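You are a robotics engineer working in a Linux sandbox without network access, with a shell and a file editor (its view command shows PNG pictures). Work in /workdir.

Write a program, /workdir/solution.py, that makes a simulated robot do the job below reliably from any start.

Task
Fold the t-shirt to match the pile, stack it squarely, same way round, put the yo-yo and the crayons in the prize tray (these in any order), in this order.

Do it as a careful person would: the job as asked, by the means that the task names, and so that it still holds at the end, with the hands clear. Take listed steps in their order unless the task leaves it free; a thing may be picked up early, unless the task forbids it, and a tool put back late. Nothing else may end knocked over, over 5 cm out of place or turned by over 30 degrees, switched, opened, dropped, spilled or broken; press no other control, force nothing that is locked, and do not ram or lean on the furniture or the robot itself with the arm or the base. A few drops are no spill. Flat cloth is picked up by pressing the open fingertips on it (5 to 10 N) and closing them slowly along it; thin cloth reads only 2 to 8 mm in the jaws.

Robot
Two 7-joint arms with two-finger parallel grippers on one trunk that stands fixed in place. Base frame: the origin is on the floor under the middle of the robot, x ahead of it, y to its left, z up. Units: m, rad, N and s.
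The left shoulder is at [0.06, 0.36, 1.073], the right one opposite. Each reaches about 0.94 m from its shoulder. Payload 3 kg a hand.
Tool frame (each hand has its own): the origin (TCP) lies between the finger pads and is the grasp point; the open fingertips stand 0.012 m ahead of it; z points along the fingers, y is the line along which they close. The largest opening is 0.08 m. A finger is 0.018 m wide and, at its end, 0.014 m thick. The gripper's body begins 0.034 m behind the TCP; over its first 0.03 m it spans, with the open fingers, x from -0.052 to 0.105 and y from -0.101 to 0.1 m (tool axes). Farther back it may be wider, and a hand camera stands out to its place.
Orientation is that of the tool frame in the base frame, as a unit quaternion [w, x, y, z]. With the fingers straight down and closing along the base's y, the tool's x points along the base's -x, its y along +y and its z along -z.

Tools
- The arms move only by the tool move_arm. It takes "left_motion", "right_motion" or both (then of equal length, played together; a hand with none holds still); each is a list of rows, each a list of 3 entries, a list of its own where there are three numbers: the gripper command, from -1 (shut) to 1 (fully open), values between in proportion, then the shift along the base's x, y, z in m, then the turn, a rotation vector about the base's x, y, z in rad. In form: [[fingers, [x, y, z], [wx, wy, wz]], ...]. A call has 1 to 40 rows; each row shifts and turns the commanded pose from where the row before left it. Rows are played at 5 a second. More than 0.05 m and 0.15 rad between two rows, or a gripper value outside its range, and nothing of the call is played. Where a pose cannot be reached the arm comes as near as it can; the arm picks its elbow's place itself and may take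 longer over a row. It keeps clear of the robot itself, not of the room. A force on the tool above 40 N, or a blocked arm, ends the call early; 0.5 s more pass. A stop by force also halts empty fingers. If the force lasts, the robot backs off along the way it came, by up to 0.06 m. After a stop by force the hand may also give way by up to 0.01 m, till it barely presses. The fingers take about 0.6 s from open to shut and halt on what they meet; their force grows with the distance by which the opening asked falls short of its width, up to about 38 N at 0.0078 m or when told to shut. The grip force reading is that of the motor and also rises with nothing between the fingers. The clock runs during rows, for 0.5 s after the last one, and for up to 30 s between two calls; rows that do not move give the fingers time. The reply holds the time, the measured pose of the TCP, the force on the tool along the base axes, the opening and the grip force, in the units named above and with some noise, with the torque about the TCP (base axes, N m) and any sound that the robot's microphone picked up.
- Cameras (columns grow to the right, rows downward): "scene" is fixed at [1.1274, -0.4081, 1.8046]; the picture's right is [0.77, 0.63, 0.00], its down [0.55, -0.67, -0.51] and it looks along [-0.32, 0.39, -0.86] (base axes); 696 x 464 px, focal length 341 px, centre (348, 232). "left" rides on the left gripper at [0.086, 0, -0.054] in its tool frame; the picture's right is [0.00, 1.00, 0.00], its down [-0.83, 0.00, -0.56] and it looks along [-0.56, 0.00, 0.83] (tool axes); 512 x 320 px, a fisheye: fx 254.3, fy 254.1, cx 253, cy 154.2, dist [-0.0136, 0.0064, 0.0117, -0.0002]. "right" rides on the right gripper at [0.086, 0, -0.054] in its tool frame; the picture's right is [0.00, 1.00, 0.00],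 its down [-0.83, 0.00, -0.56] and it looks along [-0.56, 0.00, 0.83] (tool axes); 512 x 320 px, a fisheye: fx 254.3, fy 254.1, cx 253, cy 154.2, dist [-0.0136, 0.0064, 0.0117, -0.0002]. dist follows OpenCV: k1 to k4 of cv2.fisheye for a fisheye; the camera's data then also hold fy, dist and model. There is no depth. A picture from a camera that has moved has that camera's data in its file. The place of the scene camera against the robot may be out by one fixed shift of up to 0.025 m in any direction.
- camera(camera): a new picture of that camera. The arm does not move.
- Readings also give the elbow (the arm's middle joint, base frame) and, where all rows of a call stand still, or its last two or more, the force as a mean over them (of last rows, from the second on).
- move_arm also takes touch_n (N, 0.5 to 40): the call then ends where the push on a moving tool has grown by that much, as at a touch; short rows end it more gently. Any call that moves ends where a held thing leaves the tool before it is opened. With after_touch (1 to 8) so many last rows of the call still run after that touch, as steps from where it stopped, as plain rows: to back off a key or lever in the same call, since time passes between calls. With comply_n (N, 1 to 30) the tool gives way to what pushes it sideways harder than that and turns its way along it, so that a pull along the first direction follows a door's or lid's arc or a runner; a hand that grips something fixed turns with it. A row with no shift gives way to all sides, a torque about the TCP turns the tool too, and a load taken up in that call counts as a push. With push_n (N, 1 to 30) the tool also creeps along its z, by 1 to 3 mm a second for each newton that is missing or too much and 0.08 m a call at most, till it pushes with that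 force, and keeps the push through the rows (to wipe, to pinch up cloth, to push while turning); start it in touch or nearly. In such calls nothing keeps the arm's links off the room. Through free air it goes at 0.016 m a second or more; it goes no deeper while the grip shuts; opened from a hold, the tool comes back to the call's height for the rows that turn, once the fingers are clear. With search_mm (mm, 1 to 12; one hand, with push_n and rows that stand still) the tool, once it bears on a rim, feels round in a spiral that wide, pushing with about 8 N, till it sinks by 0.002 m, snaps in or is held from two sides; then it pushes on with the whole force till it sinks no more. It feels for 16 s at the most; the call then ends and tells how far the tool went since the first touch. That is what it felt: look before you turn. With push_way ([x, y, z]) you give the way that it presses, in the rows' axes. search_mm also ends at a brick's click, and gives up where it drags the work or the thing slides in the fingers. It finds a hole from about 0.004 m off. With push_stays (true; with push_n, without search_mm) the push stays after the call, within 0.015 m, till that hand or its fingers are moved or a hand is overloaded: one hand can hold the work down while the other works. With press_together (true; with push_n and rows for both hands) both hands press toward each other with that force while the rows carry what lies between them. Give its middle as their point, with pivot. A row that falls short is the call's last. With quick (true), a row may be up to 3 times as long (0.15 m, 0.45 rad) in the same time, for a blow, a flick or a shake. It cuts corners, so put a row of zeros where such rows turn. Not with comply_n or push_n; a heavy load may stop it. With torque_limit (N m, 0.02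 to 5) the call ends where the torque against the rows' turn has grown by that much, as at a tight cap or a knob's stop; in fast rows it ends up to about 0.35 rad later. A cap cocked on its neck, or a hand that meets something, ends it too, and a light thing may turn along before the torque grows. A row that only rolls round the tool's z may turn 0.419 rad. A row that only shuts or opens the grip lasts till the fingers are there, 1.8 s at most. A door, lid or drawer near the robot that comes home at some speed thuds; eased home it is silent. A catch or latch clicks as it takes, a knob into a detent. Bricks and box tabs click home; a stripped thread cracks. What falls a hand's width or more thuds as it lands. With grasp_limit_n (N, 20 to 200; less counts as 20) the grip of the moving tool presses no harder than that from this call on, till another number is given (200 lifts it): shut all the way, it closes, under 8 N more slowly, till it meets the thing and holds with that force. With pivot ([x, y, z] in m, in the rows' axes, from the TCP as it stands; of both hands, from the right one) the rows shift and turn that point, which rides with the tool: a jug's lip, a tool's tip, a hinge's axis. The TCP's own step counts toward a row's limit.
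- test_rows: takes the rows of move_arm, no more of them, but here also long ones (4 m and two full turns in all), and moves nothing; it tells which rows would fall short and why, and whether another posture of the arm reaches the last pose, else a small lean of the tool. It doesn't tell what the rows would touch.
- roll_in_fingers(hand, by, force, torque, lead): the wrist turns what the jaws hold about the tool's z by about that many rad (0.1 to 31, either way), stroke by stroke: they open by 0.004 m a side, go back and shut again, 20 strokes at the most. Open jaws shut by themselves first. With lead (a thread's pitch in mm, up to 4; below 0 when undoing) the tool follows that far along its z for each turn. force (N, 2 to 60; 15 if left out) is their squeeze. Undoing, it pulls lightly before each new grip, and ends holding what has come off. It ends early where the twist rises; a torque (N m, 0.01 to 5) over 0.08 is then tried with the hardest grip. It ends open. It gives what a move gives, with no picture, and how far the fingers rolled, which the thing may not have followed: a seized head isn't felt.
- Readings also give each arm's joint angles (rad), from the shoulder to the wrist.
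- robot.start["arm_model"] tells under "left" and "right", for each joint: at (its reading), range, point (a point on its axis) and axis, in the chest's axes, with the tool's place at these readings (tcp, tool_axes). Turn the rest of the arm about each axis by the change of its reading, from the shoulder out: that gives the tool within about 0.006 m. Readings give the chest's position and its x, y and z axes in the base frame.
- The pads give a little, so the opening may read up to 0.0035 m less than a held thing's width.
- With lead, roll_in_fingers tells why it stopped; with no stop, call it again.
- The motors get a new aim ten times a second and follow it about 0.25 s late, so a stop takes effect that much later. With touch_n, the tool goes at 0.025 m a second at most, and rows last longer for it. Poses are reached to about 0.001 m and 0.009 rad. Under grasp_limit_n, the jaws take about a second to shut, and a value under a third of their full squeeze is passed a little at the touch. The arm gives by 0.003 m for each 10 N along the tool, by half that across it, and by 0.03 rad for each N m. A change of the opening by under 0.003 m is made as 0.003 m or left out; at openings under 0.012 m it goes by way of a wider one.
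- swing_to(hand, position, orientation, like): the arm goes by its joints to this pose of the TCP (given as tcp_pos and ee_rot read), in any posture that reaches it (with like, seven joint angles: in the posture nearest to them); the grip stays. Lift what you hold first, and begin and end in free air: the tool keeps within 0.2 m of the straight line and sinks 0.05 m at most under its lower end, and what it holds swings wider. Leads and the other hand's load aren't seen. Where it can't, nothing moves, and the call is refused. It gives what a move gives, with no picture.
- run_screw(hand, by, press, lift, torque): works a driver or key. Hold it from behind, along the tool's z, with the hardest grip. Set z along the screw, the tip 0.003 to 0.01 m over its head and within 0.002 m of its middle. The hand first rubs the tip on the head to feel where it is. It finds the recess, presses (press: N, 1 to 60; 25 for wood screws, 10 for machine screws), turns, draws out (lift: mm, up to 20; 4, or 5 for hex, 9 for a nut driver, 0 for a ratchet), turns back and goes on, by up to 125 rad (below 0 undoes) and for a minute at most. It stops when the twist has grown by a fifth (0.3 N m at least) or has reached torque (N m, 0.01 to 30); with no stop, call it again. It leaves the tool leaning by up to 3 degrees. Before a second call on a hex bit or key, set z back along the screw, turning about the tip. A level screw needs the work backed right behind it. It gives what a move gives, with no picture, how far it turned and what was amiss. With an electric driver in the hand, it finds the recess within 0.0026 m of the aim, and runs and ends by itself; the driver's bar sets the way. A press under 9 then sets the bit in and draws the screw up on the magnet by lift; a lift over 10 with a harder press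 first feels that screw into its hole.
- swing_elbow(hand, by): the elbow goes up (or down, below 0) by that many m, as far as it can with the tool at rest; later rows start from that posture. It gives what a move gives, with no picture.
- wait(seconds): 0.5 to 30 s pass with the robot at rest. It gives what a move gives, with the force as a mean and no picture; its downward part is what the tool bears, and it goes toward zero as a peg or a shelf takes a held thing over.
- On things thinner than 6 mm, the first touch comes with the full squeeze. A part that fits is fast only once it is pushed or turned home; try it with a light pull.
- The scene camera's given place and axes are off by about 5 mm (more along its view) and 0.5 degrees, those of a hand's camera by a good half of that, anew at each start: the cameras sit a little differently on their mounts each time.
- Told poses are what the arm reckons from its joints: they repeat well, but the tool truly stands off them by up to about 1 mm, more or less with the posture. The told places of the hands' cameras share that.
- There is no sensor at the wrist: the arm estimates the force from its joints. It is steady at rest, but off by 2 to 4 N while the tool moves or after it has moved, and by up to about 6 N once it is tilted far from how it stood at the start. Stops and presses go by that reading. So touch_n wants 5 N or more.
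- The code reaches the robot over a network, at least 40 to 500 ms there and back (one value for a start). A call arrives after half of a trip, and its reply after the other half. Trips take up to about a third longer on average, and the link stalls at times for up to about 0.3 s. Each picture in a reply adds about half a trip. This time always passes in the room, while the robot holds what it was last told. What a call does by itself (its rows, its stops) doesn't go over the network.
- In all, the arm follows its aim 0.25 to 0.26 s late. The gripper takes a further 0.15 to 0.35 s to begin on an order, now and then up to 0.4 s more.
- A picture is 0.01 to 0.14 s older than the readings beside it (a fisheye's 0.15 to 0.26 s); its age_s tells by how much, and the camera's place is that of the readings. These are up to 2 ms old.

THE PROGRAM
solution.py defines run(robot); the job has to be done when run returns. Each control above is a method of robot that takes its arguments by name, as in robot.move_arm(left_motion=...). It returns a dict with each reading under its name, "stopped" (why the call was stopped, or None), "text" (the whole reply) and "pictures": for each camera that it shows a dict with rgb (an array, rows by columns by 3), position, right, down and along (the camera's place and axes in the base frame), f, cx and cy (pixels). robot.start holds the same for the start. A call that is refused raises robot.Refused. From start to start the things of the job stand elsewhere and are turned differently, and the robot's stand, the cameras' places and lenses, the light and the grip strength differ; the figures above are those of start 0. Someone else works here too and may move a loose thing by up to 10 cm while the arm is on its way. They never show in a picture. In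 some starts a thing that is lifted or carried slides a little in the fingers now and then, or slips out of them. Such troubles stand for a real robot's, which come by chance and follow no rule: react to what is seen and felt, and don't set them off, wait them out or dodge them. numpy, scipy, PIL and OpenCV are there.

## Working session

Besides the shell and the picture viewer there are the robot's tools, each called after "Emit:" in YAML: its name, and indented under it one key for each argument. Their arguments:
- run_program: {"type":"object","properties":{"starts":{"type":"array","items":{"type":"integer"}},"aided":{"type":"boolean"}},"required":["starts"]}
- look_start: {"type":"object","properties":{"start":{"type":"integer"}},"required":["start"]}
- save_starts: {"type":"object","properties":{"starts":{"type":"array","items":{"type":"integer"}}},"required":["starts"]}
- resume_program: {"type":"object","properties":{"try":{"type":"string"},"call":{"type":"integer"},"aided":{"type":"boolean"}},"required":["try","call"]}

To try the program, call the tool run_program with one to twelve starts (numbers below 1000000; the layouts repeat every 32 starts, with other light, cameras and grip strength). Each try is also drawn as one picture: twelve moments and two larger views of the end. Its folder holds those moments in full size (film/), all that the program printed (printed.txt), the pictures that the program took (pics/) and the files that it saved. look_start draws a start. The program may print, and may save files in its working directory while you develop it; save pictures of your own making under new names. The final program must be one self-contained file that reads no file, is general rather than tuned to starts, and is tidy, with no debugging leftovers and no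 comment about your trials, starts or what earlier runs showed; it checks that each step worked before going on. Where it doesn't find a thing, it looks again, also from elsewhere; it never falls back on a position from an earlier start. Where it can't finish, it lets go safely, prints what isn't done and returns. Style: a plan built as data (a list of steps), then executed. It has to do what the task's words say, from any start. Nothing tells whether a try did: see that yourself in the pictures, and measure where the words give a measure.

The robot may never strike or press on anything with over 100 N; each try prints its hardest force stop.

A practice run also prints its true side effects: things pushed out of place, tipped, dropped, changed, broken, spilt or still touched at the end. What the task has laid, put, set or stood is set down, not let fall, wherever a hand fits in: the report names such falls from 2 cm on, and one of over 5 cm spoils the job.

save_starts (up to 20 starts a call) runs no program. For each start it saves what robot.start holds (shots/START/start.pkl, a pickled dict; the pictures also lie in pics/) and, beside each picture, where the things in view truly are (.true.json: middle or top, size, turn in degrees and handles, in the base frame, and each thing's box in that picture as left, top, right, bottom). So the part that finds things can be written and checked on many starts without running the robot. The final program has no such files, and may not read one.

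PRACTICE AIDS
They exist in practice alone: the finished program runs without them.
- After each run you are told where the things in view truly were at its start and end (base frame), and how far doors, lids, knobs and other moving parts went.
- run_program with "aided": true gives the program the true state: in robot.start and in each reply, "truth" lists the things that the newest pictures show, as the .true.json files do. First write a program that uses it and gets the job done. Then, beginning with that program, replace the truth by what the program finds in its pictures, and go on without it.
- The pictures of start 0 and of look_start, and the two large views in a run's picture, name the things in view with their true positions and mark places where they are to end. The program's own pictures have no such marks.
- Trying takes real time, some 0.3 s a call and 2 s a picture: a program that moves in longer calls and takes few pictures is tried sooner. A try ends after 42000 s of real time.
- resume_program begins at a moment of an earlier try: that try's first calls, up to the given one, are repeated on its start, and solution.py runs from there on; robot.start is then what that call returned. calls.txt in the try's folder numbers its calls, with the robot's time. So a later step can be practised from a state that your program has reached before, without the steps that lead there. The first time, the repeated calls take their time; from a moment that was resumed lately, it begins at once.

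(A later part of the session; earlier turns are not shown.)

```bash
cd /workdir && cat src/f_fold.py
```

```text
# ---------------------------------------------------------------- spreading and folding the shirt

INSET, TAPER, STRIP_LENGTH = 0.018, 0.006, 0.475
# Folding a side under, per waypoint: how far inward and how high the hands go, and their share of the way to the fold line.
SLEEVE_TUCK = np.array([[0, 0, 0], [0.015, 0.06, 0.3], [0.08, 0.145, 0.7], [0.19, 0.178, 1],
                        [0.125, 0.138, 1], [0.095, 0.072, 1], [-0.016, 0.022, 1]])
SIDE_TUCK = np.array([[0, 0, 0], [0.015, 0.06, 0.4], [0.06, 0.11, 0.8], [0.13, 0.115, 1], [-0.016, 0.022, 1]])


def shoulder_point(y):
    """The pattern's place just inside the shoulder seam at that distance from the middle line."""
    return np.array([np.interp(abs(y), *np.array([NECK_SIDE, SHOULDER_END]).T[::-1]) - INSET, y])


class Folder(Worker):
    def table_axis(self):
        return self.table.extent.angle + np.pi / 2

    def plan_drawing_out(self, shirt, corner):
        hand = 'right' if reach_to_spare('right', corner.grip) > min(0.02, reach_to_spare('left', corner.grip)) else 'left'
        hanging = DIAGONAL - 0.01
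        cloth = covering(np.array([[0.03, 0], [-0.3, 0.1], [-hanging, 0.08], [-hanging, -0.08], [-0.3, -0.1]]))
        holds = [(hand, [0, 0], LEANING_REACH), (hand, [-hanging - 0.035, 0], UPRIGHT_REACH), ('right', [0, 0], LEANING_REACH),
                 ('left', [0.08 - hanging, 0.08], UPRIGHT_REACH), ('left', [0.08 - hanging, -0.08], UPRIGHT_REACH)]
        misfit, goal, heading = self.table.best_site(cloth, holds, angles_about(self.table_axis() + np.pi, 0.6), shirt.middle)
        log('draw_out', hand, corner.grip, misfit, goal, heading)  #dbg
        twist = wrap(heading - bearing(corner.pointing)) + np.pi / 2
        route, = lay_routes([corner.grip], [goal], [descent(hanging, hanging)], way(heading), wrap(twist))
        return self.plan_paths([{hand: Grip(turned(corner.pointing, np.pi / 2), route[:-1])}]), goal, way(heading)

    def draw_out(self, shirt):
        """Lifts the heap by a corner and lays it out long, to the right. The hand keeps hold; returns it and its way."""
        def promise(corner):
            """The shirt's own corners stick out far and are about square; those on the near side are seen best."""
            spare = min(0, max(reach_to_spare(hand, corner.grip) for hand in SIDE), self.table.room(corner.grip) + 0.02)
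            offset = corner.place - shirt.middle
            known = self.first_corner is not None and length(corner.place - self.first_corner) < 0.06
            return length(offset) - 0.1 * offset[0] - 0.15 * abs(corner.sharpness - 0.7) + 10 * spare + 0.1 * known
        for corner in sorted(shirt.corners, key=promise, reverse=True):
            with suppress(OutOfReach):
                paths, goal, direction = self.plan_drawing_out(shirt, corner)
                self.pinch(paths, 0.045)
                self.lift_and_lay(paths)
                self.first_corner, self.table.things['shirt'].centre = goal, goal - direction * DIAGONAL / 2
                return *paths, direction
        raise Trouble('no corner of the shirt is within reach')

    def plan_spread(self, places, closings, near, sleeve_hand, trail):
        """Plans to lay the shirt out between a sleeve's tip and the opposite corner of the hem.

        It trails away from the robot (1) or toward it (-1). The hand at the sleeve has to reach the trailing shoulder afterwards."""
        span, hanging = places['left'] - places['right'], 0.37
        ends = {hand: np.array([0, side * (length(span) - 0.01) / 2]) for hand, side in SIDE.items()}
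        cloth = covering(np.array([[-0.02, 0.28], [-0.02, -0.28], [0.35, -0.1], [0.33, 0.03], [0.2, 0.22]]) * [trail, SIDE[sleeve_hand]])
        holds = [(hand, end + [trail * back, 0], reach) for hand, end in ends.items()
                 for back, reach in ((0, LEANING_REACH), (hanging + 0.035, RAISED_REACH))]
        holds.append((sleeve_hand, [trail * 0.27, 0], UPRIGHT_REACH))
        misfit, origin, angle = self.table.best_site(cloth, holds, angles_about(self.table_axis() - np.pi / 2, 0.6), near)
        log('spread', length(span), misfit, origin, angle)  #dbg
        routes = lay_routes([places[hand] for hand in SIDE], origin + turned(list(ends.values()), angle), [descent(hanging, hanging)] * 2, -trail * way(angle))
        return {hand: Grip(closings[hand], route) for hand, route in zip(SIDE, routes)}

    def open_out(self, shirt):
        """Takes a corner and then the one that hangs lowest from it, and lays the shirt out between the two.

        The first corner belongs in the right hand. If that cannot reach it, the left one brings it over.
        Should the two not be the ends of a diagonal, the next try begins with the second."""
        hand, direction = self.draw_out(shirt)
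        held = self.arms.pose(hand)[:2]
        if hand == 'left':
            self.let_go([hand], 0.02 * direction)
            shirt = self.see_shirt()
            held = max(shirt.corners, key=lambda c: c.place @ direction).grip
        elif not (shirt := self.shirt_in(self.look(held - 0.42 * direction, 0.45, 'left'))):
            raise Trouble('the shirt is not in sight')
        corner = max(shirt.corners, key=lambda c: length(c.place - held) + 0.15 * c.sharpness)
        if length(corner.grip - held) < 0.75 * DIAGONAL:
            if hand == 'right':
                self.let_go([hand])
            self.first_corner = corner.place
            return
        closings = {'right': turned(direction, np.pi / 2), 'left': turned(corner.pointing, np.pi / 2)}
        self.lay(self.plan_spread({'right': held, 'left': corner.grip}, closings, shirt.middle, 'right', -1))
        self.first_corner = self.arms.pose('left')[:2]

    def lay_site(self, hands, points, near, ignore=()):
        """Where to lay the shirt that the hands hold by two points of one side, the first at the shoulder.

        They have to reach its other side as well, and both have to reach its waist."""
        side, half = np.sign(points[0][1]), self.half_width
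        cloth = covering(PATTERN[::9])
        cloth[:, 1] = side * np.minimum(side * cloth[:, 1], np.interp(cloth[:, 0], (HEM[0], 0), (HEM[1] + 0.01, half + 0.025)))
        holds = []
        for hand, point, waist_reach in zip(hands, points, (NEAR_HAND_REACH, FAR_HAND_REACH)):
            holds += [(hand, point, UPRIGHT_REACH), (hand, [point[0], -side * half], LEANING_REACH),
                      (hand, [point[0], -side * (SLEEVE[1] + 0.035)], RAISED_REACH), (hand, [WAIST, SIDE[hand] * 0.08], waist_reach)]
        angles = angles_about(self.table_axis() + np.pi * (hands[0] == 'right'), 0.9)

        def in_the_way(necks, angle):
            """The cost of how far the folded strip would have to be dragged along, or the pile's berth be moved aside."""
            x, y = np.moveaxis(turned(along_edges(self.berth.corners(), 0.04) - necks[:, None], -angle) - [WAIST, 0], -1, 0)
            along, aside = STRIP_LENGTH / 2 + 0.04 - x * np.sign(x.mean(1))[:, None], half + 0.04 - y * np.sign(y.mean(1))[:, None]
            along, aside = (np.max(need * (other > 0.02), 1, initial=0) for need, other in ((along, aside), (aside, along)))
            return np.minimum(0.5 * along + 10 * np.maximum(along - 0.17, 0), 0.5 * aside + 60 * aside ** 2)

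        def drawback(necks, angle):
            overhang = np.maximum(0.02 - sample(self.table.from_edge, necks[:, None] + turned(cloth, angle)).min(1), 0)
            return 5 * overhang + (in_the_way(necks, angle) if self.berth else 0)
        return self.table.best_site(cloth, holds, angles, near, ignore, drawback)

    def lay(self, grips):
        """Lays the shirt out with both hands. Waypoints in the air that lie too far off are drawn in."""
        for row in range(1, len(LIFT) + len(LAY) - 2):
            for hand in 2 * list(SIDE):
                outward = grips[hand].route[row, :2] - SHOULDER[hand][:2]
                for grip in grips.values():
                    grip.route[row, :2] -= unit(outward) * max(0, length(outward) - RAISED_REACH[1])
        paths = self.plan_paths([grips])
        middle_line = np.mean([grip.route[len(LIFT):, :2] for grip in grips.values()], 0)
        self.pinch(paths)
        self.lift_and_lay(paths, taut=True)
        self.let_go(paths, 0.02 * unit(middle_line[-1] - middle_line[0]))
        self.table.things['shirt'].centre = middle_line.mean(0)

    def plan_flat(self, shirt, side):
        """Plans to take a shoulder and the hem's corner below it and lay the shirt flat, face up."""
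        points = np.array([shoulder_point(side * (self.half_width + 0.01)), (HEM + [0.015, -0.015]) * [1, side]])
        cloth = GRID[shirt.blob]
        away = length(cloth - shirt.place((HEM + [-0.03, 0.03]) * [1, side]))
        if away.min() > 0.14 or shirt.flatness(points[0], 0.045) < 0.5:
            return None
        places = np.array([shirt.inside(shirt.spot(points[0])), cloth[away < away.min() + 0.032].mean(0)])
        doubt = away.min() - 0.1 * shirt.flatness(SLEEVE * [1, side], 0.1)
        if not shirt.face_up:
            points, side = points * [1, -1], -side
        points[1] = points[0] + unit(points[1] - points[0]) * length(places[1] - places[0])
        above_middle = np.abs(points[:, 1]) - PINCH_GAP / 2
        descents = [descent(above + SLEEVE[1], above + edge[1]) for above, edge in zip(above_middle, (SLEEVE, HEM))]
        plans = []
        for hands in (('left', 'right'), ('right', 'left')):
            awkward = sum(10 * max(0, -reach_to_spare(hand, place)) for hand, place in zip(hands, places))
            awkward += 10 * max(0, SIDE[hands[0]] * (places[1] - places[0])[1] - 0.05)
            if awkward < 0.5:
                misfit, neck, angle = self.lay_site(hands, points, shirt.middle)
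                direction = turned([0, side], angle)
                routes = lay_routes(places, neck + turned(points, angle) - direction * PINCH_GAP / 2, descents, direction)
                grips = {hand: Grip(way(shirt.angle + np.pi / 2), route) for hand, route in zip(hands, routes)}
                plans.append((misfit + awkward + doubt, grips))
                log('plan_lay', hands, misfit, neck, wrap(angle), direction)  #dbg
        return min(plans, key=lambda plan: plan[0], default=None)

    def plan_diagonal(self, shirt, side):
        """Plans to take a sleeve's tip and the opposite corner of the hem, and to lay the shirt with its chest up."""
        corners = [shirt.corner_at(SLEEVE * [1, side], 0.07), shirt.corner_at(HEM * [1, -side], 0.06)]
        if not all(corners):
            return None
        sleeve_hand = 'left' if corners[0].place[1] > corners[1].place[1] else 'right'
        corners = dict(zip((sleeve_hand, OTHER[sleeve_hand]), corners))
        spare = min(reach_to_spare(hand, corner.grip) for hand, corner in corners.items())
        beyond = (shirt.neck - corners['left'].place) @ turned(corners['right'].place - corners['left'].place, np.pi / 2)
        places = {hand: corner.grip for hand, corner in corners.items()}
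        closings = {hand: turned(corner.pointing, np.pi / 2) for hand, corner in corners.items()}
        return -spare, self.plan_spread(places, closings, shirt.middle, sleeve_hand, 1 if (beyond > 0) == shirt.face_up else -1)

    def fold_line(self, side):
        """The two ends of a side's fold in the pattern. It runs in a little, so that the hem ends up hidden."""
        return np.array([shoulder_point(side * self.half_width), [HEM[0] + INSET, side * (self.half_width - TAPER)]])

    def lies_flat(self, shirt):
        ends = np.array([self.fold_line(side) for side in (1, -1)])
        spare = max(min(reach_to_spare(hand, shirt.place(ends[:, 0])).min(), reach_to_spare(OTHER[hand], shirt.place(ends[:, 1])).min())
                    for hand in SIDE)
        log('   flat?', shirt.face_up, spare, shirt.flatness(HEM * [1, 0], 0.11), shirt.flatness(0 * HEM, 0.1), [shirt.flatness(SLEEVE * [1, side], 0.1) for side in (1, -1)])  #dbg
        return (shirt.recognised and shirt.print_shows() and spare > 0 and shirt.flatness(HEM * [1, 0], 0.11) > 0.75
                and shirt.flatness(np.zeros(2), 0.1) > 0.7)

    def lay_by(self, planner, shirt):
        """Lays the shirt out anew, from the side that suits best. Returns whether there was one."""
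        plans = [plan for side in (1, -1) if (plan := planner(shirt, side)) and plan[0] < 0.8]
        for _, grips in sorted(plans, key=lambda plan: plan[0]):
            with suppress(OutOfReach):
                log('DO', planner.__name__)  #dbg
                self.lay(grips)
                return True
        return False

    def lay_flat(self):
        half_done, self.shirt, turn_over = self.shirt, None, False
        if half_done:
            self.lay_by(self.plan_flat, half_done)
        for _ in range(4):
            shirt = self.see_shirt()
            if self.lies_flat(shirt):
                self.shirt = shirt
                return
            turn_over = shirt.recognised and not (shirt.face_up or turn_over)
            planners = (self.plan_diagonal, self.plan_flat) if turn_over else (self.plan_flat, self.plan_diagonal)
            if not (shirt.recognised and any(self.lay_by(planner, shirt) for planner in planners)):
                self.open_out(shirt)
        raise Trouble('the shirt does not lie flat')

    def fold_under(self, shirt, side, narrower=0.0):
        """Lifts one side by its fold line till the rest of it hangs, and lays it back so that this trails underneath."""
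        line, outward = self.fold_line(side), turned([0, side], shirt.angle)
        line[:, 1] -= side * narrower
        outline = turned(shirt.outline - shirt.neck, -shirt.angle)
        hem = outline[outline[:, 0] < HEM[0] + 0.04]
        gathered = np.clip(HEM[1] - (side * hem[:, 1]).max(), 0, 0.03)
        at_hem = hem[length(hem - [HEM[0] - 0.02, line[1, 1] - side * gathered / 2]).argmin()] + [INSET, 0]
        places = [shirt.inside(shirt.spot(line[0])), shirt.inside(shirt.place(at_hem))]
        line[:, 0] = turned(places - shirt.neck, -shirt.angle)[:, 0]
        sleeve_out = (side * outline[:, 1]).max() > HEM[1] + 0.025
        back, up, share = (SLEEVE_TUCK if sleeve_out else SIDE_TUCK).T
        grips = []
        for place, goal, end in zip(places, shirt.place(line) - 0.012 * outward, (1, -1)):
            taut = 0.01 * end * np.minimum(up / 0.07, 1) * share
            track = place + np.outer(share, goal - place) - np.outer(back, outward) + np.outer(taut, way(shirt.angle))
            grips.append(Grip(outward, np.c_[track, np.maximum(up, PINCH_HEIGHT), 0 * up]))
        log('fold_under', side, sleeve_out, gathered, turned(places - shirt.neck, -shirt.angle).ravel())  #dbg
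        paths = self.plan_paths([dict(zip(SIDE, grips)), dict(zip(SIDE, grips[::-1]))])
        self.pinch(paths)
        top = up.argmax() + 1
        for part in (slice(1, top), slice(top, None)):
            self.arms.move({hand: path[part] for hand, path in paths.items()}, speed=0.16, ease=3)
            self.check_held(paths)
            part.start == 1 and snap(self)  #dbg
        self.let_go(paths, 0.02 * outward)

    def see_strip(self):
        """Looks at the shirt with its sides folded in. Returns its outline in the axes of its box."""
        shirt = self.shirt = self.see_shirt(height=0.45)
        box = Box.around(shirt.outline).facing(self.heading)
        x, y = box.local(shirt.outline).T
        sides = [(np.abs(x + 0.01) < 0.3 * box.size[0]) & (y * side > 0) for side in (1, -1)]
        self.strip = Box.around(shirt.outline, box.angle + np.mean([np.polyfit(x[edge], y[edge], 1)[0] for edge in sides]))
        aside = self.strip.local(shirt.letters.mean(0))[1] if shirt.face_up else 0
        shirt.adopt(self.strip.place([self.strip.size[0] / 2 - 2 * NECK_SIDE[0], aside]), self.strip.angle)
        return self.strip.local(shirt.outline)

    def fold_sides(self):
        """Folds both sides under, first the one whose sleeve lies spread out."""
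        shirt, self.shirt = self.shirt, None
        first = max((1, -1), key=lambda side: shirt.flatness(SLEEVE * [1, side], 0.1))
        self.fold_under(shirt, first)
        shirt = self.see_shirt((shirt.neck, shirt.angle), 0.55)
        if not shirt.recognised:
            raise Trouble('the shirt has lost its shape')
        x, y = turned(shirt.outline - shirt.neck, -shirt.angle).T
        excess = np.max(first * y[np.abs(x - WAIST) < 0.02]) - self.half_width + TAPER / 2
        log('   excess', excess)  #dbg
        self.fold_under(shirt, -first, np.clip(excess / 2, -0.008, 0.008))
        self.heading = shirt.angle

    def check_strip(self):
        """A strip that is uneven, but still lies straight and face up, is kept in mind to be laid out again."""
        x, y = self.see_strip().T
        edges = np.abs(y[np.abs(x + 0.02) < 0.18])
        log('   strip', self.strip, 'widths', [np.ptp(np.r_[0, y[np.abs(x - k) < 0.01]]).round(3) for k in (-0.2, -0.1, 0, 0.1, 0.18)], 'print', self.strip.local(self.shirt.neck), edges.min().round(3), edges.max().round(3))  #dbg
        if not self.shirt.face_up or self.strip.size[0] < STRIP_LENGTH - 0.06 or self.strip.size[1] > 2 * HEM[1]:
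            self.shirt = None
            raise Trouble('the shirt has lost its shape')
        if (abs(self.strip.local(self.shirt.neck)[1]) > 0.018 or self.strip.size[0] < STRIP_LENGTH - 0.017
                or np.abs(edges - self.half_width).max() > 0.024):
            raise Trouble('the sides are not folded evenly')
```

```bash
cd /workdir && cat src/g_stack.py
```

```text
# ---------------------------------------------------------------- the pile

# The waist is pinched well inside its edges and through every layer, or the hanging flaps would swing open.
WAIST_INSET, WAIST_GAP, ALL_LAYERS = 0.038, 0.06, 0.0051
HALF_HANGING = NECK_SIDE[0] - WAIST - WAIST_GAP / 2 + 0.01
FOLD_HOLD = np.array([-0.09, 0.06])
# While the halves hang, the fingers point toward each other (a share of it per waypoint); it keeps the sides from flaring.
ROLL = np.array([0, 1, 1, 1, 1, 1, 1, 0.8, 0.3, 0, 0])
GYRATION = 0.088
FOLDED_THICKNESS = 0.035
# The pile looks so much smaller than it is, since its edges are rounded.
ROUNDING = 0.01
BARE_TILTS, COVERED_TILTS = (0, -0.15, -0.3), (0.5, 0.4)


def on_arc(pile, goal):
    """How near to the goal one push takes the pile when the fingers slip along its side, as tilted ones do."""
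    shift, turn = goal.centre - pile.centre, wrap(goal.angle - pile.angle)
    skew = wrap(bearing(shift) - turn / 2 - pile.angle, np.pi / 2)
    steer = skew * (shift @ shift) / (shift @ shift + 0.06)
    heading = way(bearing(shift) - skew + steer)
    return Box(pile.centre + shift @ heading * heading, pile.size, goal.angle + 2 * steer)


class Stacker(Folder):
    def cloth_on_pile(self, height):
        """The outline and the print of what lies at that height where the pile is."""
        last = self.table.things['pile']
        centre, clear_of_strip = last.centre, self.strip.outside(GRID) > 0 if self.strip else True
        for distance, margin in ((0.42, 0.075), (0.47, 0.045), (0.55, 0.18)):
            picture = self.look(centre, distance)
            view = picture.from_above(self.table.z + height)
            draw(self, picture, None, along_edges(last.corners(), 0.008), height, last.centre, (180, 144))  #dbg
            for blob in things_in(view, 'cloth', (last.outside(GRID) < (margin if self.home else 0.18)) & clear_of_strip)[:1]:
                centre = GRID[blob].mean(0)
                if wholly_seen(hull(blob), view) and (not self.home or 0.75 < blob.sum() * CELL ** 2 / last.size.prod() < 1.3):
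                    return outline_of(blob), lettering(blob, view)
        raise Trouble('the pile is not as it should be')

    def see_pile(self):
        """Looks at the pile from above. The angle of its box is the way from the print to the collar."""
        outline, letters = self.cloth_on_pile(0.75 * self.table.pile_height)
        pile, last = Box.around(outline), self.table.things['pile']
        if self.home and np.abs(pile.facing(last.angle).size - self.home.size).max() > 0.025:
            raise Trouble('the pile has lost its shape')
        if self.home:
            pile = pile.facing(last.angle)
        elif len(letters) * CELL ** 2 > 0.4 * PRINT_AREA:
            pile = pile.facing(pile.angle + np.pi / 2 * pile.local(letters).std(0).argmin())
            pile = pile.facing(pile.angle + np.pi * (pile.local(letters)[:, 0].mean() > 0))
        else:
            raise Trouble('the print on the pile does not show')
        self.table.things['pile'] = pile
        log('pile', self.table.things['pile'])  #dbg
        return self.table.things['pile']

    def measure_pile(self):
        table = self.table
        near_corner = max(table.things['pile'].corners(0.05), key=lambda corner: max(reach_to_spare(hand, corner) for hand in SIDE))
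        table.pile_height = self.feel_height(near_corner, table.z + 0.06) - table.z
        self.home = self.see_pile()
        self.half_width = self.home.size[1] / 2 - 0.003
        self.berth = next(self.berths(), None)
        log('berth', self.berth)  #dbg

    def berths(self, strip=None):
        """Where one push could take the pile for both hands to lay the shirt on it, the best first."""
        pile, found, ignore = self.table.things['pile'], [], ['pile'] if strip else ['pile', *TOYS]
        shifts = 0.02 * np.array(list(product(range(-25, 26), repeat=2)))
        skews, centres = wrap(bearing(shifts) - pile.angle, np.pi / 2), pile.centre + shifts
        for turn in angles_about(0, 0.75):
            outline = centres[:, None] + turned(along_edges(pile.corners(), 0.05) - pile.centre, turn)
            room = self.table.room(outline, ignore)
            fits = (np.minimum(room, strip.outside(outline) - 0.005) if strip else room).min(1) > 0.01
            askew = np.abs(skews - turn / 2) * shifts.any(1)
            fits &= (askew < min(0.3, 0.45 - abs(turn) / 2)) & (abs(turn) <= 3 * length(shifts))
            fits |= ~shifts.any(1) & (turn == 0)
            costs = length(shifts) + 0.1 * abs(turn) + 0.2 * askew + 0.1 * shifts.any(1)
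            for hand, side in SIDE.items():
                laid, raised = (centres + turned(FOLD_HOLD * [1, side] + [back, 0], pile.angle + turn) for back in (0, HALF_HANGING + 0.035))
                spare = np.minimum(reach_to_spare(hand, laid, STACKING_REACH), reach_to_spare(hand, raised, RAISED_REACH))
                costs += 4 * np.maximum(0.04 - spare, 0) + sum(2 * np.maximum(-reach_to_spare(arm, laid, (0.28, 1)), 0) for arm in SIDE)
                fits &= spare > 0
            found += [(costs[i], Box(centres[i], pile.size, pile.angle + turn)) for i in np.flatnonzero(fits)]
        for cost, berth in sorted(found, key=lambda item: item[0])[:150]:
            berth = pile if np.array_equal(berth.centre, pile.centre) else berth
            berth.cost = cost
            pushes = (pile, berth, BARE_TILTS), (berth, on_arc(berth, self.home), COVERED_TILTS)
            if berth is pile or all(self.plan_push(*push, ignore, slack=0.005) for push in pushes):
                yield berth

    def plan_push(self, pile, goal, tilts, ignore=('pile',), slack=0.018):
        """A hand and its poses for pushing the pile by its lowest shirt. A tilt keeps the hand off what lies on top."""
        shift, turn = goal.centre - pile.centre, wrap(goal.angle - pile.angle)
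        face = pile.facing(bearing(shift) - turn / 2)
        skew = wrap(bearing(shift) - turn / 2 - face.angle)
        balanced = -face.size[0] / 2 * np.tan(skew) - GYRATION ** 2 * turn / max(length(shift), 0.01)

        def pose(aside, yaw, tilt, share, off=0.0, up=0.0):
            angle = face.angle + share * turn
            place = pile.centre + share * shift + turned([-face.size[0] / 2 - 0.009 - FINGERTIP * np.sin(tilt) - off, aside], angle)
            return np.r_[place, self.table.z + 0.004 + fingertip_drop(tilt) + up, yaw + share * turn, tilt * way(angle)]
        stations = [(0, 0.025, 0.08), (0, 0.025), *zip(np.linspace(0, 1, 5)), (1, 0.025), (1, 0.025, 0.08)]
        hands = [(hand, yaw) for hand in sorted(SIDE, key=lambda hand: -SIDE[hand] * pile.centre[1])
                 for yaw in yaws_for(hand, pile.centre + shift / 2, way(face.angle + np.pi / 2))]
        asides = np.clip(balanced + np.array([0, 0.025, -0.025]), -0.045, 0.045)
        for aside, camera_high, tilt, (hand, yaw) in product(asides, (True, False), tilts, hands):
            if camera_high != ((np.cos(yaw - face.angle) < 0) == (tilt > 0)):
                continue
            path = np.array([pose(aside, yaw, tilt, *station) for station in stations])
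            path[[0, -1]] = [shifted(hand, raised, 0) for raised in path[[0, -1]]]
            if not (overstretch(hand, path[:, :3], path[:, 4:]).max() > slack or np.abs(path[:, 3] - middle_yaw(hand, path)).max() > YAW_PLAY
                    or any(self.table.clash(station, WIDE_OPEN, ignore) for station in path)):
                return hand, path
        return None

    def push_pile(self, goal, tilts):
        hand, path = self.plan_push(self.table.things['pile'], goal, tilts) or (None, None)
        if not hand or self.arms.shortfall({hand: path}) > 0.004:
            raise Trouble('the pile is out of reach')
        log('push', hand, path[2], path[-3])  #dbg
        self.arms.gap[hand] = WIDE_OPEN
        self.arms.travel({**ASIDE, hand: path[0]}, self.table.z + 0.16)
        stuck = self.arms.move({hand: path[1:-2]}, speed=0.025, touch_n=18)
        self.arms.move({hand: self.arms.pose(hand) + path[-2:] - path[-3]}, speed=0.1)
        if stuck:
            raise Trouble('the pile does not slide')
        self.table.things['pile'] = goal

    def plan_stacking(self, pile, shift=np.zeros(2)):
        """Plans to pinch both sides of the strip halfway between collar and hem, and to lay it on the pile."""
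        x, y = self.strip.local(self.shirt.outline).T
        hem, collar = np.median(x[(x < 0) & (np.abs(y) < 0.07)]), x.max()
        over_the_edge = max(0, STRIP_LENGTH - (collar - hem)) * -np.sign(self.strip.local(pile.centre)[0])
        waist = (hem + collar + over_the_edge) / 2
        edges = [np.median(y[(np.abs(x - waist) < 0.02) & (y * side > 0)]) - side * WAIST_INSET for side in SIDE.values()]
        hold = np.array([FOLD_HOLD[0], np.ptp(edges) / 2 + 0.005])
        routes = lay_routes(self.strip.place([[waist, edge] for edge in edges]) + shift, pile.place([hold, hold * [1, -1]]),
                            [descent(HALF_HANGING, HALF_HANGING)] * 2, -way(pile.angle),
                            base=self.table.pile_height + 0.006, lift=STRAIGHT_LIFT)
        inward = unit((routes[1] - routes[0])[:, :2]) * ROLL[:, None] * np.interp(self.strip.size[1] - pile.size[1], (-0.007, 0.01), (0.14, 0.24))
        return self.plan_paths([{hand: Grip(way(self.strip.angle), route, SIDE[hand] * inward) for hand, route in zip(SIDE, routes)}], 1.4)

    def choose_berth(self):
        """The best berth that the arms can serve, and how far the strip has to give way to it along its length."""
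        strip = self.strip
        away = -np.sign(strip.local(self.table.things['pile'].centre)[0]) * way(strip.angle)
        options = [(berth.cost + distance + 0.06 * bool(distance), berth, distance * away) for distance in np.arange(0, 0.18, 0.04)
                   for berth in islice(self.berths(Box(strip.centre + distance * away, strip.size, strip.angle)), 0, 21, 10)]
        for _, berth, shift in sorted(options, key=lambda option: option[0]):
            with suppress(Trouble):
                self.plan_stacking(berth, shift)
                log('berth', berth, shift, [round(o[0], 2) for o in options])  #dbg
                return berth, shift
        raise Trouble('there is no room for the pile where both hands reach')

    def drag_strip(self, shift):
        strip = self.strip
        end = strip.centre + unit(shift) * (strip.size[0] / 2 - 0.035)
        route = [np.r_[end + share * (shift + 0.01 * unit(shift)), up, 0] for share, up in ((0, PINCH_HEIGHT), (0, 0.022), (1, 0.022))]
        paths = self.plan_paths([{hand: Grip(shift, np.array(route))} for hand in SIDE])
        self.pinch(paths)
        self.arms.move({hand: path[1:] for hand, path in paths.items()}, speed=0.06)
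        self.let_go(paths, 0.01 * unit(shift))
        self.table.things['shirt'].centre = strip.centre + shift / 2
        self.see_strip()

    def fetch_pile(self):
        berth, shift = self.choose_berth()
        if shift.any():
            self.drag_strip(shift)
        if berth is not self.table.things['pile']:
            self.push_pile(berth, BARE_TILTS)
        self.see_pile()
        self.see_strip()
        self.stacking = self.plan_stacking(self.table.things['pile'])

    def stack(self):
        """Lifts the strip by its waist, so that it folds in half, and lays it on the pile."""
        pile, paths = self.table.things['pile'], self.stacking
        self.shirt = self.strip = None
        self.pinch(paths, WAIST_GAP, ALL_LAYERS, -0.003)
        self.lift_and_lay(paths, speed=0.18)
        self.let_go(paths, -0.02 * way(pile.angle))
        self.on_pile, self.table.pile_topping = Box(np.zeros(2), pile.size, 0), FOLDED_THICKNESS

    def see_stacked(self):
        """The stacked shirt's outline, its print and the box round its body, in the pile's axes."""
        pile = self.table.things['pile']
        outline, letters = map(pile.local, self.cloth_on_pile(self.table.pile_height + FOLDED_THICKNESS / 2))
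        x, y = (outline - outline.mean(0)).T
        sides = [(np.abs(x) < 0.07) & (y * side > 0) for side in (1, -1)]
        return outline, letters, Box.around(outline, np.mean([np.polyfit(x[edge], y[edge], 1)[0] for edge in sides]))

    def check_stack(self):
        pile = self.table.things['pile']
        outline, letters, self.on_pile = self.see_stacked()
        x, y = self.on_pile.local(outline).T
        sticking_out = max(np.max(y * side) - np.median(side * y[(np.abs(x) < 0.08) & (y * side > 0)]) for side in (1, -1))
        off_edges = np.abs(np.abs([outline.min(0), outline.max(0)]) - pile.size / 2).max()
        off_middle = abs(self.on_pile.local(letters.mean(0))[1]) if len(letters) else np.inf
        log('final', pile.size, outline.min(0), outline.max(0), 'size', self.on_pile.size, 'out/edge/mid/turn', np.array([sticking_out, off_edges, off_middle, self.on_pile.angle]), 'widths', np.array([np.ptp(y[np.abs(x - k) < 0.008]) for k in (-0.08, 0, 0.07)])); snap(self)  #dbg
        if sticking_out > 0.02 or off_edges > 0.027 or off_middle > 0.025 or np.abs(self.on_pile.size - pile.size - ROUNDING).max() > 0.026:
            raise Trouble('the shirt does not lie neatly')

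    def unstack(self):
        """Takes the shirt off the pile by its shoulders and lays it out on the table."""
        pile, points = self.table.things['pile'], np.array([shoulder_point(side * 0.085) for side in SIDE.values()])
        _, neck, angle = self.lay_site(('right', 'left'), self.fold_line(-1), pile.centre)
        hanging, self.table.pile_topping = points[0, 0] - HEM[0], 0
        routes = lay_routes(pile.place(self.on_pile.place(points + [self.on_pile.size[0] / 2 - 0.02, 0])), neck + turned(points, angle),
                            [descent(hanging, hanging)] * 2, way(angle))
        for route in routes:
            route[0, 2] += self.table.pile_height + 0.006
        paths = self.plan_paths([{hand: Grip(way(pile.angle), route) for hand, route in zip(SIDE, routes)}])
        self.pinch(paths)
        self.on_pile, self.heading, self.table.things['shirt'].centre = None, angle, neck + WAIST * way(angle)
        self.lift_and_lay(paths)
        self.let_go(paths, 0.02 * way(angle))
        self.see_strip()

    def find_pile_again(self):
        """Updates the pile's place: by the shirt on it, if that hides it."""
        if not self.on_pile:
            return self.see_pile()
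        last, seen = self.table.things['pile'], self.see_stacked()[2]
        angle = last.angle + seen.angle - self.on_pile.angle
        self.table.things['pile'] = Box(last.place(seen.centre) - turned(self.on_pile.centre, angle), last.size, angle)
        log('final', self.table.things['pile'].centre - self.home.centre, angle - self.home.angle, 'size', seen.size); snap(self)  #dbg
        return self.table.things['pile']

    def return_pile(self):
        for allowed in (0.015, 0.03, 0.04):
            if not self.home or length(self.table.things['pile'].centre - self.home.centre) < allowed:
                return
            self.push_pile(on_arc(self.table.things['pile'], self.home), COVERED_TILTS)
            self.find_pile_again()
        raise Trouble('the pile is not back in its place')
```

```bash
cd /workdir && cat src/h_toys.py src/i_plan.py; cat dev/build.py dev/ed.py
```

```text
# ---------------------------------------------------------------- the toys

TOY_FORCE, TOY_GRIP = 20, 0.018
# A toy is set down on the tray's floor, or let go just over it where the rim is in the way of a far-leaning hand.
TRAY_FLOORS = (0.004, 0.012, 0.02)
CARRY_HEIGHT = 0.042
LIFTED = np.array([0, 0, CARRY_HEIGHT, 0, 0, 0])


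def is_round(toy):
    return toy.size[0] < 1.3 * toy.size[1]


def rim_of(toy):
    """Points round a toy, from its middle."""
    return way(np.arange(8) * np.pi / 4) * toy.size[1] / 2 if is_round(toy) else along_edges(toy.corners(), 0.02) - toy.centre


def strain(hand, position, lean):
    """The cost of reaching beyond what is easy; it is over 1 for what is out of reach."""
    return 4 * overstretch(hand, position, lean) + 10 * (overstretch(hand, position, lean, UTMOST_STRETCH) > 0)


class Job(Stacker):
    def locate(self, name, picture):
        """Updates a thing's place from a picture that shows the whole of it."""
        view = picture.from_above(self.table.z + 0.7 * HEIGHT[name])
        found = [blob for blob in things_in(view, name, self.table.from_edge > -0.02)[:1] if wholly_seen(blob, view)]
        if found:
            self.table.things[name] = Box.around(GRID[found[0]])
            log('   found', name, self.table.things[name]); draw(self, picture, None, along_edges(self.table.things[name].corners(), 0.008), 0.7 * HEIGHT[name], self.table.things[name].centre, (150, 120))  #dbg
        return bool(found)

    def find(self, name):
        last, extent = self.table.things[name].centre, self.table.extent
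        sweep = [(extent.place(extent.size * share), 0.55) for share in product((0.1, -0.2), (0.25, 0, -0.25))]
        for target, height in [(last, 0.32), (last + [0.05, 0], 0.55), *sweep]:
            if self.locate(name, self.look(target, height)):
                if length(self.table.things[name].centre - target) > 0.04 or height > 0.4:
                    self.locate(name, self.look(self.table.things[name].centre, 0.32))
                return self.table.things[name]
        raise Trouble(f'the {name} is not in sight')

    def grasps(self, name, hand):
        """The best ways to take the toy across its width, one for each tilt of the hand: (cost, tilt, pose).

        A hand that leans far out may also take it short of its middle."""
        toy, found = self.table.things[name], []
        closings = way(np.arange(0, np.pi, np.pi / 12) if is_round(toy) else np.array([toy.angle + np.pi / 2]))
        yaws = np.concatenate([yaws_for(hand, toy.centre, closing) for closing in closings])
        for tilt, short in [*product(np.arange(-0.7, 0.45, 0.1), [0]), *product((-0.7, -0.6, -0.45), [0.25 * toy.size[0] - 0.003])]:
            poses = [np.r_[toy.centre + short * way(yaw), self.table.z + TOY_GRIP, yaw, tilt * way(yaw)] for yaw in yaws]
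            costs = [strain(hand, pose[:3], pose[4:]) + 10 * self.table.clash(pose, WIDE_OPEN, [name])
                     + 0.004 * abs(pose[3] - middle_yaw(hand, pose)) for pose in poses]
            if min(costs) < 1:
                found.append((min(costs) + 0.03 * abs(tilt) + short, tilt, poses[np.argmin(costs)]))
        return found

    def plan_carry(self, name, places, misfit, floors=(0,)):
        """The best (cost, hand, pose to take, pose to put) for moving a toy to one of the places, keeping it level.

        misfit(places, rim) rates the places, given the outline of the toy and the fingers about its middle.
        The floors are the heights at which it may be let go."""
        toy, plans = self.table.things[name], []
        for hand in SIDE:
            for (cost, tilt, take), twist in product(self.grasps(name, hand), np.arange(-2.55, 2.6, 0.15)):
                yaw = middle_yaw(hand, places.mean(0)) + twist
                put = np.r_[turned(take[:2] - toy.centre, yaw - take[3]), take[2], yaw, tilt * way(yaw)]
                fingers = Box(put[:2], np.array([0.022, toy.size[1] + 0.04]), yaw).corners()
                fits = cost + misfit(places, np.vstack([turned(rim_of(toy), yaw - take[3]), fingers])) + 0.002 * abs(yaw - take[3])
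                fits += 10 * (np.abs(yaw - middle_yaw(hand, places)) > YAW_PLAY)
                for floor in floors:
                    shifts = at_height(places, floor)
                    costs = fits + 3 * (floor - floors[0]) + strain(hand, put[:3] + shifts, put[4:])
                    best = np.argsort(costs)[:25]
                    if costs[best[0]] < min([1] + [plan[0] for plan in plans]):
                        costs = costs[best] + 20 * self.table.clash(put, toy.size[1] + 0.008, [name], shifts[best])
                        plans.append((costs.min(), hand, take, put + np.pad(shifts[best[costs.argmin()]], (0, 3))))
        return min(plans, key=lambda plan: plan[0], default=None)

    def draw_nearer(self, name):
        """Presses the fingertips lightly on a toy that cannot be taken where it lies, and slides it toward the robot."""
        arms, table, toy = self.arms, self.table, self.table.things[name]
        hand = min(SIDE, key=lambda hand: length(toy.centre - SHOULDER[hand][:2]))
        outward, middle = unit(toy.centre - SHOULDER[hand][:2]), middle_yaw(hand, toy.centre)
        spots = toy.centre + np.vstack([[0, 0], rim_of(Box(toy.centre, toy.size - 0.03, toy.angle))])
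        presses = [np.r_[spot, table.z + HEIGHT[name] + fingertip_drop(tilt), middle + wrap(bearing(-outward) - middle), tilt * outward]
                   for tilt in (0.7, 0.82) for spot in spots]
        press = min(presses, key=lambda pose: strain(hand, pose[:3], pose[4:]) + length(pose[:2] - toy.centre) + 0.3 * length(pose[4:]))
        pulls = at_height(-0.11 * way(angles_about(bearing(outward), 0.6)), 0)
        pull = max(pulls, key=lambda pull: min(0.06, table.room(toy.centre + np.outer((0.5, 1), pull[:2]), [name]).min())
                   - 5 * table.clash(press, 0, [name], np.outer((0.5, 1), pull)).max())
        log('draw_nearer', name, hand, press, pull)  #dbg
        if strain(hand, press[:3], press[4:]) > 1 or table.clash(press, 0, [name]):
            raise OutOfReach(f'no hand gets at the {name}')
        arms.gap[hand] = 0.015
        arms.travel({**ASIDE, hand: shifted(hand, press, [0, 0, 0.02])}, table.z + 0.14)
        if not arms.move({hand: press - [0, 0, 0.008, 0, 0, 0]}, speed=0.008, touch_n=5):
            raise Trouble(f'the fingers did not meet the {name}')
        arms.move({hand: arms.pose(hand) + np.pad(pull, (0, 3))}, speed=0.04, push_n=5, push_way=[0, 0, -1])
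        arms.move({hand: arms.pose(hand) + LIFTED}, speed=0.1)
        toy.centre = toy.centre + pull[:2]

    def way_between(self, name, hand, take, put):
        """Poses low over the table from one place to another, by way of a point that keeps hand and toy off other things."""
        vias = np.vstack([(take + put)[:2] / 2, GRID[::16, ::16][self.table.from_edge[::16, ::16] > 0.03]])
        costs, poses = 0.01 * (length(vias - take[:2]) + length(vias - put[:2])), []
        for share in np.linspace(0, 1, 13):
            pose = take + share * (put - take) + LIFTED
            pose[4:] = turned(take[4:], pose[3] - take[3])
            shifts = at_height((vias - vias[0]) * (1 - abs(2 * share - 1)), 0)
            places = pose[:3] + shifts
            costs += self.table.clash(pose, WIDE_OPEN, [name], shifts - [0, 0, 0.01]) + 3 * overstretch(hand, places, pose[4:])
            for cloth in ['pile'] if self.on_pile else ['pile', 'shirt']:
                costs += np.maximum(0.055 - self.table.things[cloth].outside(places[:, :2]), 0)
            poses.append(pose + np.pad(shifts, ((0, 0), (0, 3))))
        return np.array(poses)[:, costs.argmin()]

    def check_grip(self, name, hand):
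        if abs(self.arms.width(hand) - self.table.things[name].size[1]) > 0.015 or 'left the tool' in self.arms.reading['text']:
            raise Trouble(f'the {name} is not in the jaws')

    def set_down(self, hand, put):
        """Lowers the hand. Where it meets something, it tries again a little nearer to the tray's middle."""
        arms, tray = self.arms, self.table.things['tray']
        inward = -np.sign(tray.local(put[:2]))
        for nudge in np.array([[0, 0], [0.007, 0.007], [0.007, -0.007]]):
            spot = put + np.pad(turned(nudge * inward, tray.angle), (0, 4))
            if nudge.any():
                arms.move({hand: [arms.pose(hand) + LIFTED / 4, spot + LIFTED]}, speed=0.05)
            arms.move({hand: spot - [0, 0, 0.001, 0, 0, 0]}, speed=0.012, touch_n=7)
            if arms.pose(hand)[2] < put[2] + 0.012:
                return True
        return False

    def carry(self, name, hand, take, put):
        arms, toy = self.arms, self.table.things[name]
        log('carry', name, hand, take, put)  #dbg
        arms.gap[hand] = WIDE_OPEN
        arms.travel({**ASIDE, hand: shifted(hand, take, -0.06 * tool_axes(take)[:, 2])}, self.table.z + 0.14)
        arms.move({hand: take}, speed=0.02, touch_n=10)
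        view = arms.picture(hand).from_above(take[2])
        between = view['seen'] & (length(GRID - toy.centre) < 0.02)
        log('   between', between.sum(), view['table'][between].sum())  #dbg
        if length((arms.pose(hand) - take)[:3]) > 0.006 or (view['table'] & between).sum() > 0.6 * between.sum():
            raise Trouble(f'the {name} is not between the fingers')
        arms.jaws([hand], 0, grasp_limit_n=TOY_FORCE)
        self.check_grip(name, hand)
        arms.move({hand: self.way_between(name, hand, take, put)}, speed=0.15, ease=2)
        self.check_grip(name, hand)
        if not self.set_down(hand, put):
            arms.move({hand: self.way_between(name, hand, put, take)}, speed=0.15, ease=2)
            raise Trouble(f'something is in the way of the {name}')
        arms.jaws([hand], arms.width(hand) + 0.01)
        arms.move({hand: arms.pose(hand) + 1.5 * LIFTED}, speed=0.1)
        turn = put[3] - take[3]
        self.table.things[name] = Box(put[:2] + turned(toy.centre - take[:2], turn), toy.size, toy.angle + turn)

    def put_in_tray(self, name):
        """The first toy has to leave room for the second. Where no hand reaches both a toy and the tray, the toy is
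        passed on by way of the table."""
        others, shifted_in_tray = [self.table.things[other] for other in TOYS if other != name], False
        for _ in range(6):
            tray, toy = self.find('tray'), self.find(name)
            nearest = max(SIDE, key=lambda hand: reach_to_spare(hand, tray.centre))
            nooks, is_first = tray.corners(0.042), any(tray.outside(other.centre) > 0 for other in others)
            remote = 4 * np.maximum(0.03 - reach_to_spare(nearest, nooks), 0)

            def room_left(outlines):
                return length(outlines[..., None, :] - nooks).min(-2)

            def in_tray(spots, rim):
                outline = spots[:, None] + rim
                margins = [tray.size[i] / 2 - 0.005 - np.abs(tray.local(outline)[..., i]).max(1) for i in (0, 1)]
                margins = np.array(margins + [other.outside(outline).min(1) for other in others])
                hogging = np.min(np.interp(room_left(outline), (0, 0.047, 0.06), (0.24, 0.006, 0)) + remote - remote.min(), -1)
                return (10 * np.maximum(0.003 - margins, 0) + np.maximum(0.011 - margins, 0)).sum(0) + is_first * hogging

            def on_table(spots, rim):
                spare = np.minimum(self.table.room(spots, [name]), reach_to_spare(nearest, spots, UPRIGHT_REACH))
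                return 3 * np.maximum(0.13 - spare, 0) + 0.02 * length(spots - tray.centre)
            inside = tray.outside(toy.centre) < -0.012
            if inside and (shifted_in_tray or not is_first or room_left(toy.centre + rim_of(toy)).max() > 0.036):
                return
            plan = self.plan_carry(name, GRID[::2, ::2][tray.outside(GRID[::2, ::2]) < -0.02], in_tray, TRAY_FLOORS)
            hard_to_take = reach_to_spare(nearest, toy.centre, UPRIGHT_REACH) < 0.08 or self.table.room(toy.centre, [name]) < 0.08
            if hard_to_take and not inside and (not plan or plan[0] > 0.08):
                plan = self.plan_carry(name, GRID[::8, ::8][self.table.from_edge[::8, ::8] > 0.1], on_table)
            log('plan', plan)  #dbg
            shifted_in_tray = inside
            if plan:
                self.carry(name, *plan[1:])
            elif inside:
                return
            elif hard_to_take:
                self.draw_nearer(name)
            else:
                raise OutOfReach('the tray is out of reach')
        raise Trouble(f'the {name} is not in the tray')

    def check_tray(self):
        tray = self.find('tray')
        for name in TOYS:
            if tray.outside(self.find(name).centre) > -0.01:
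                raise Trouble(f'the {name} is not in the tray')

    def back_off(self):
        """Sets down what the hands hold and takes them away."""
        arms = self.arms
        for hand in SIDE:
            if not arms.gap[hand] and arms.width(hand) > 0.025:
                arms.touch_down(hand, arms.pose(hand)[2] - self.table.z - 0.015)
        holding = [hand for hand in SIDE if not arms.gap[hand] and arms.pose(hand)[2] > self.table.z + 0.1]
        if holding:
            arms.move({hand: shifted(hand, arms.pose(hand), [0, 0, self.table.z + 0.09 - arms.pose(hand)[2]]) for hand in holding}, speed=0.12)
        if shut := [hand for hand in SIDE if not arms.gap[hand]]:
            self.let_go(shut)

    def clear_work_area(self):
        """Moves aside any toy that lies where the shirt is to be spread."""
        _, neck, angle = self.lay_site(('right', 'left'), self.fold_line(-1), self.table.things['pile'].centre, TOYS)
        area, heap = Box.around(neck + turned(PATTERN, angle), angle), self.table.things['shirt']
        lane = Box.around(np.vstack([self.home.corners(), (self.berth or self.home).corners()]))
        places = GRID[::8, ::8][self.table.from_edge[::8, ::8] > 0.05]
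        places = places[np.minimum(heap.outside(places), lane.outside(places)) > 0.08]
        for name in 3 * TOYS:
            if area.outside(self.table.things[name].corners()).min() < 0.04:
                toy = self.find(name)

                def misfit(spots, rim):
                    outline = spots[:, None] + rim
                    return (np.maximum(0.12 - area.outside(outline).min(1), 0) + 0.03 * length(spots - toy.centre)
                            + 3 * np.maximum(0.035 - self.table.room(outline, [name]).min(1), 0))
                plan = self.plan_carry(name, places, misfit)
                log('park', name, area, plan)  #dbg
                if plan and area.outside(plan[3][:2]) > area.outside(toy.centre) + 0.02:
                    self.carry(name, *plan[1:])

    def withdraw(self):
        self.arms.travel(ASIDE, self.table.z + 0.2 if self.table else LOOKOUT['left'][2])


# ---------------------------------------------------------------- the plan

@dataclass
class Step:
    """After a failure, mend runs and the plan goes on from so many steps back. When the tries are used up, or the
    clock is past the step's patience (s), the job goes on if the step is not vital; otherwise only those that tidy up follow."""
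    aim: str
    action: Callable
    tries: int = 3
    back: int = 0
    mend: Callable = None
    vital: bool = True
    tidies: bool = False
    patience: float = np.inf


PLAN = [
    Step('find the things on the table', Job.survey, tries=2),
    Step('feel the height of the table', Job.feel_table),
    Step('measure the pile', Job.measure_pile),
    Step('move the toys out of the way', Job.clear_work_area, tries=5, vital=False),
    Step('lay the shirt flat', Job.lay_flat, tries=4, patience=800),
    Step('fold its sides under', Job.fold_sides, tries=4, back=1, patience=750),
    Step('see that they are even', Job.check_strip, tries=4, back=2, patience=750),
    Step('slide the pile to where both hands reach it', Job.fetch_pile, mend=Job.see_pile),
    Step('fold the shirt in half onto the pile', Job.stack, back=2, patience=800),
    Step('see that it lies neatly', Job.check_stack, back=5, mend=Job.unstack, vital=False, patience=650),
    Step('slide the pile back', Job.return_pile, mend=Job.find_pile_again, vital=False, tidies=True),
    *(Step(f'put the {toy} in the tray', partial(Job.put_in_tray, name=toy), tries=8, vital=False) for toy in TOYS),
    Step('see that both toys lie in the tray', Job.check_tray, tries=2, back=2, vital=False),
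    Step('take the hands away', Job.withdraw, tidies=True),
]


def attempt(job, action):
    """Returns whether the action worked. If not, the hands have let go."""
    try:
        action(job)
        return True
    except (Trouble, job.arms.robot.Refused) as trouble:
        print('Trouble:', trouble)
        log('trouble', trouble)  #dbg
        with suppress(Trouble, job.arms.robot.Refused):
            job.back_off()
        return False


def run(robot):
    job, failures, done = Job(robot), Counter(), {}
    index, given_up = 0, False
    while index < len(PLAN):
        step = PLAN[index]
        log('STEP', step.aim)  #dbg
        done[step.aim] = (step.tidies or not given_up) and attempt(job, step.action)
        if not done[step.aim] and (step.tidies or not given_up):
            failures[index] += 1
            if failures[index] % step.tries and job.arms.reading['clock'] < step.patience:
                if not step.mend or attempt(job, step.mend) or not job.on_pile:
                    index -= step.back
                continue
            given_up = given_up or step.vital
        index += 1
    undone = [aim for aim in done if not done[aim]]
    print('Not done: ' + '; '.join(undone) if undone else 'All done.')
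import glob,sys,re
# build.py [final] [extra files...]
args=sys.argv[1:]; final='final' in args; extra=[a for a in args if a.endswith('.py')]
src=''.join(open(f).read() for f in sorted(glob.glob('src/*.py'))+extra)
if final:
    src=''.join(l for l in src.splitlines(True) if not l.rstrip().endswith('#dbg'))
open('dev/lib.py' if 'lib' in args else 'solution.py','w').write(src.rstrip()+'\n')
def sub(f,a,b):
    f='/workdir/'+f; s=open(f).read(); assert a in s,(f,a[:60]); open(f,'w').write(s.replace(a,b))
def between(f,a,b,new):
    f='/workdir/'+f; s=open(f).read(); i=s.index(a); j=s.index(b,i) if b else len(s); open(f,'w').write(s[:i]+new+s[j:])
```

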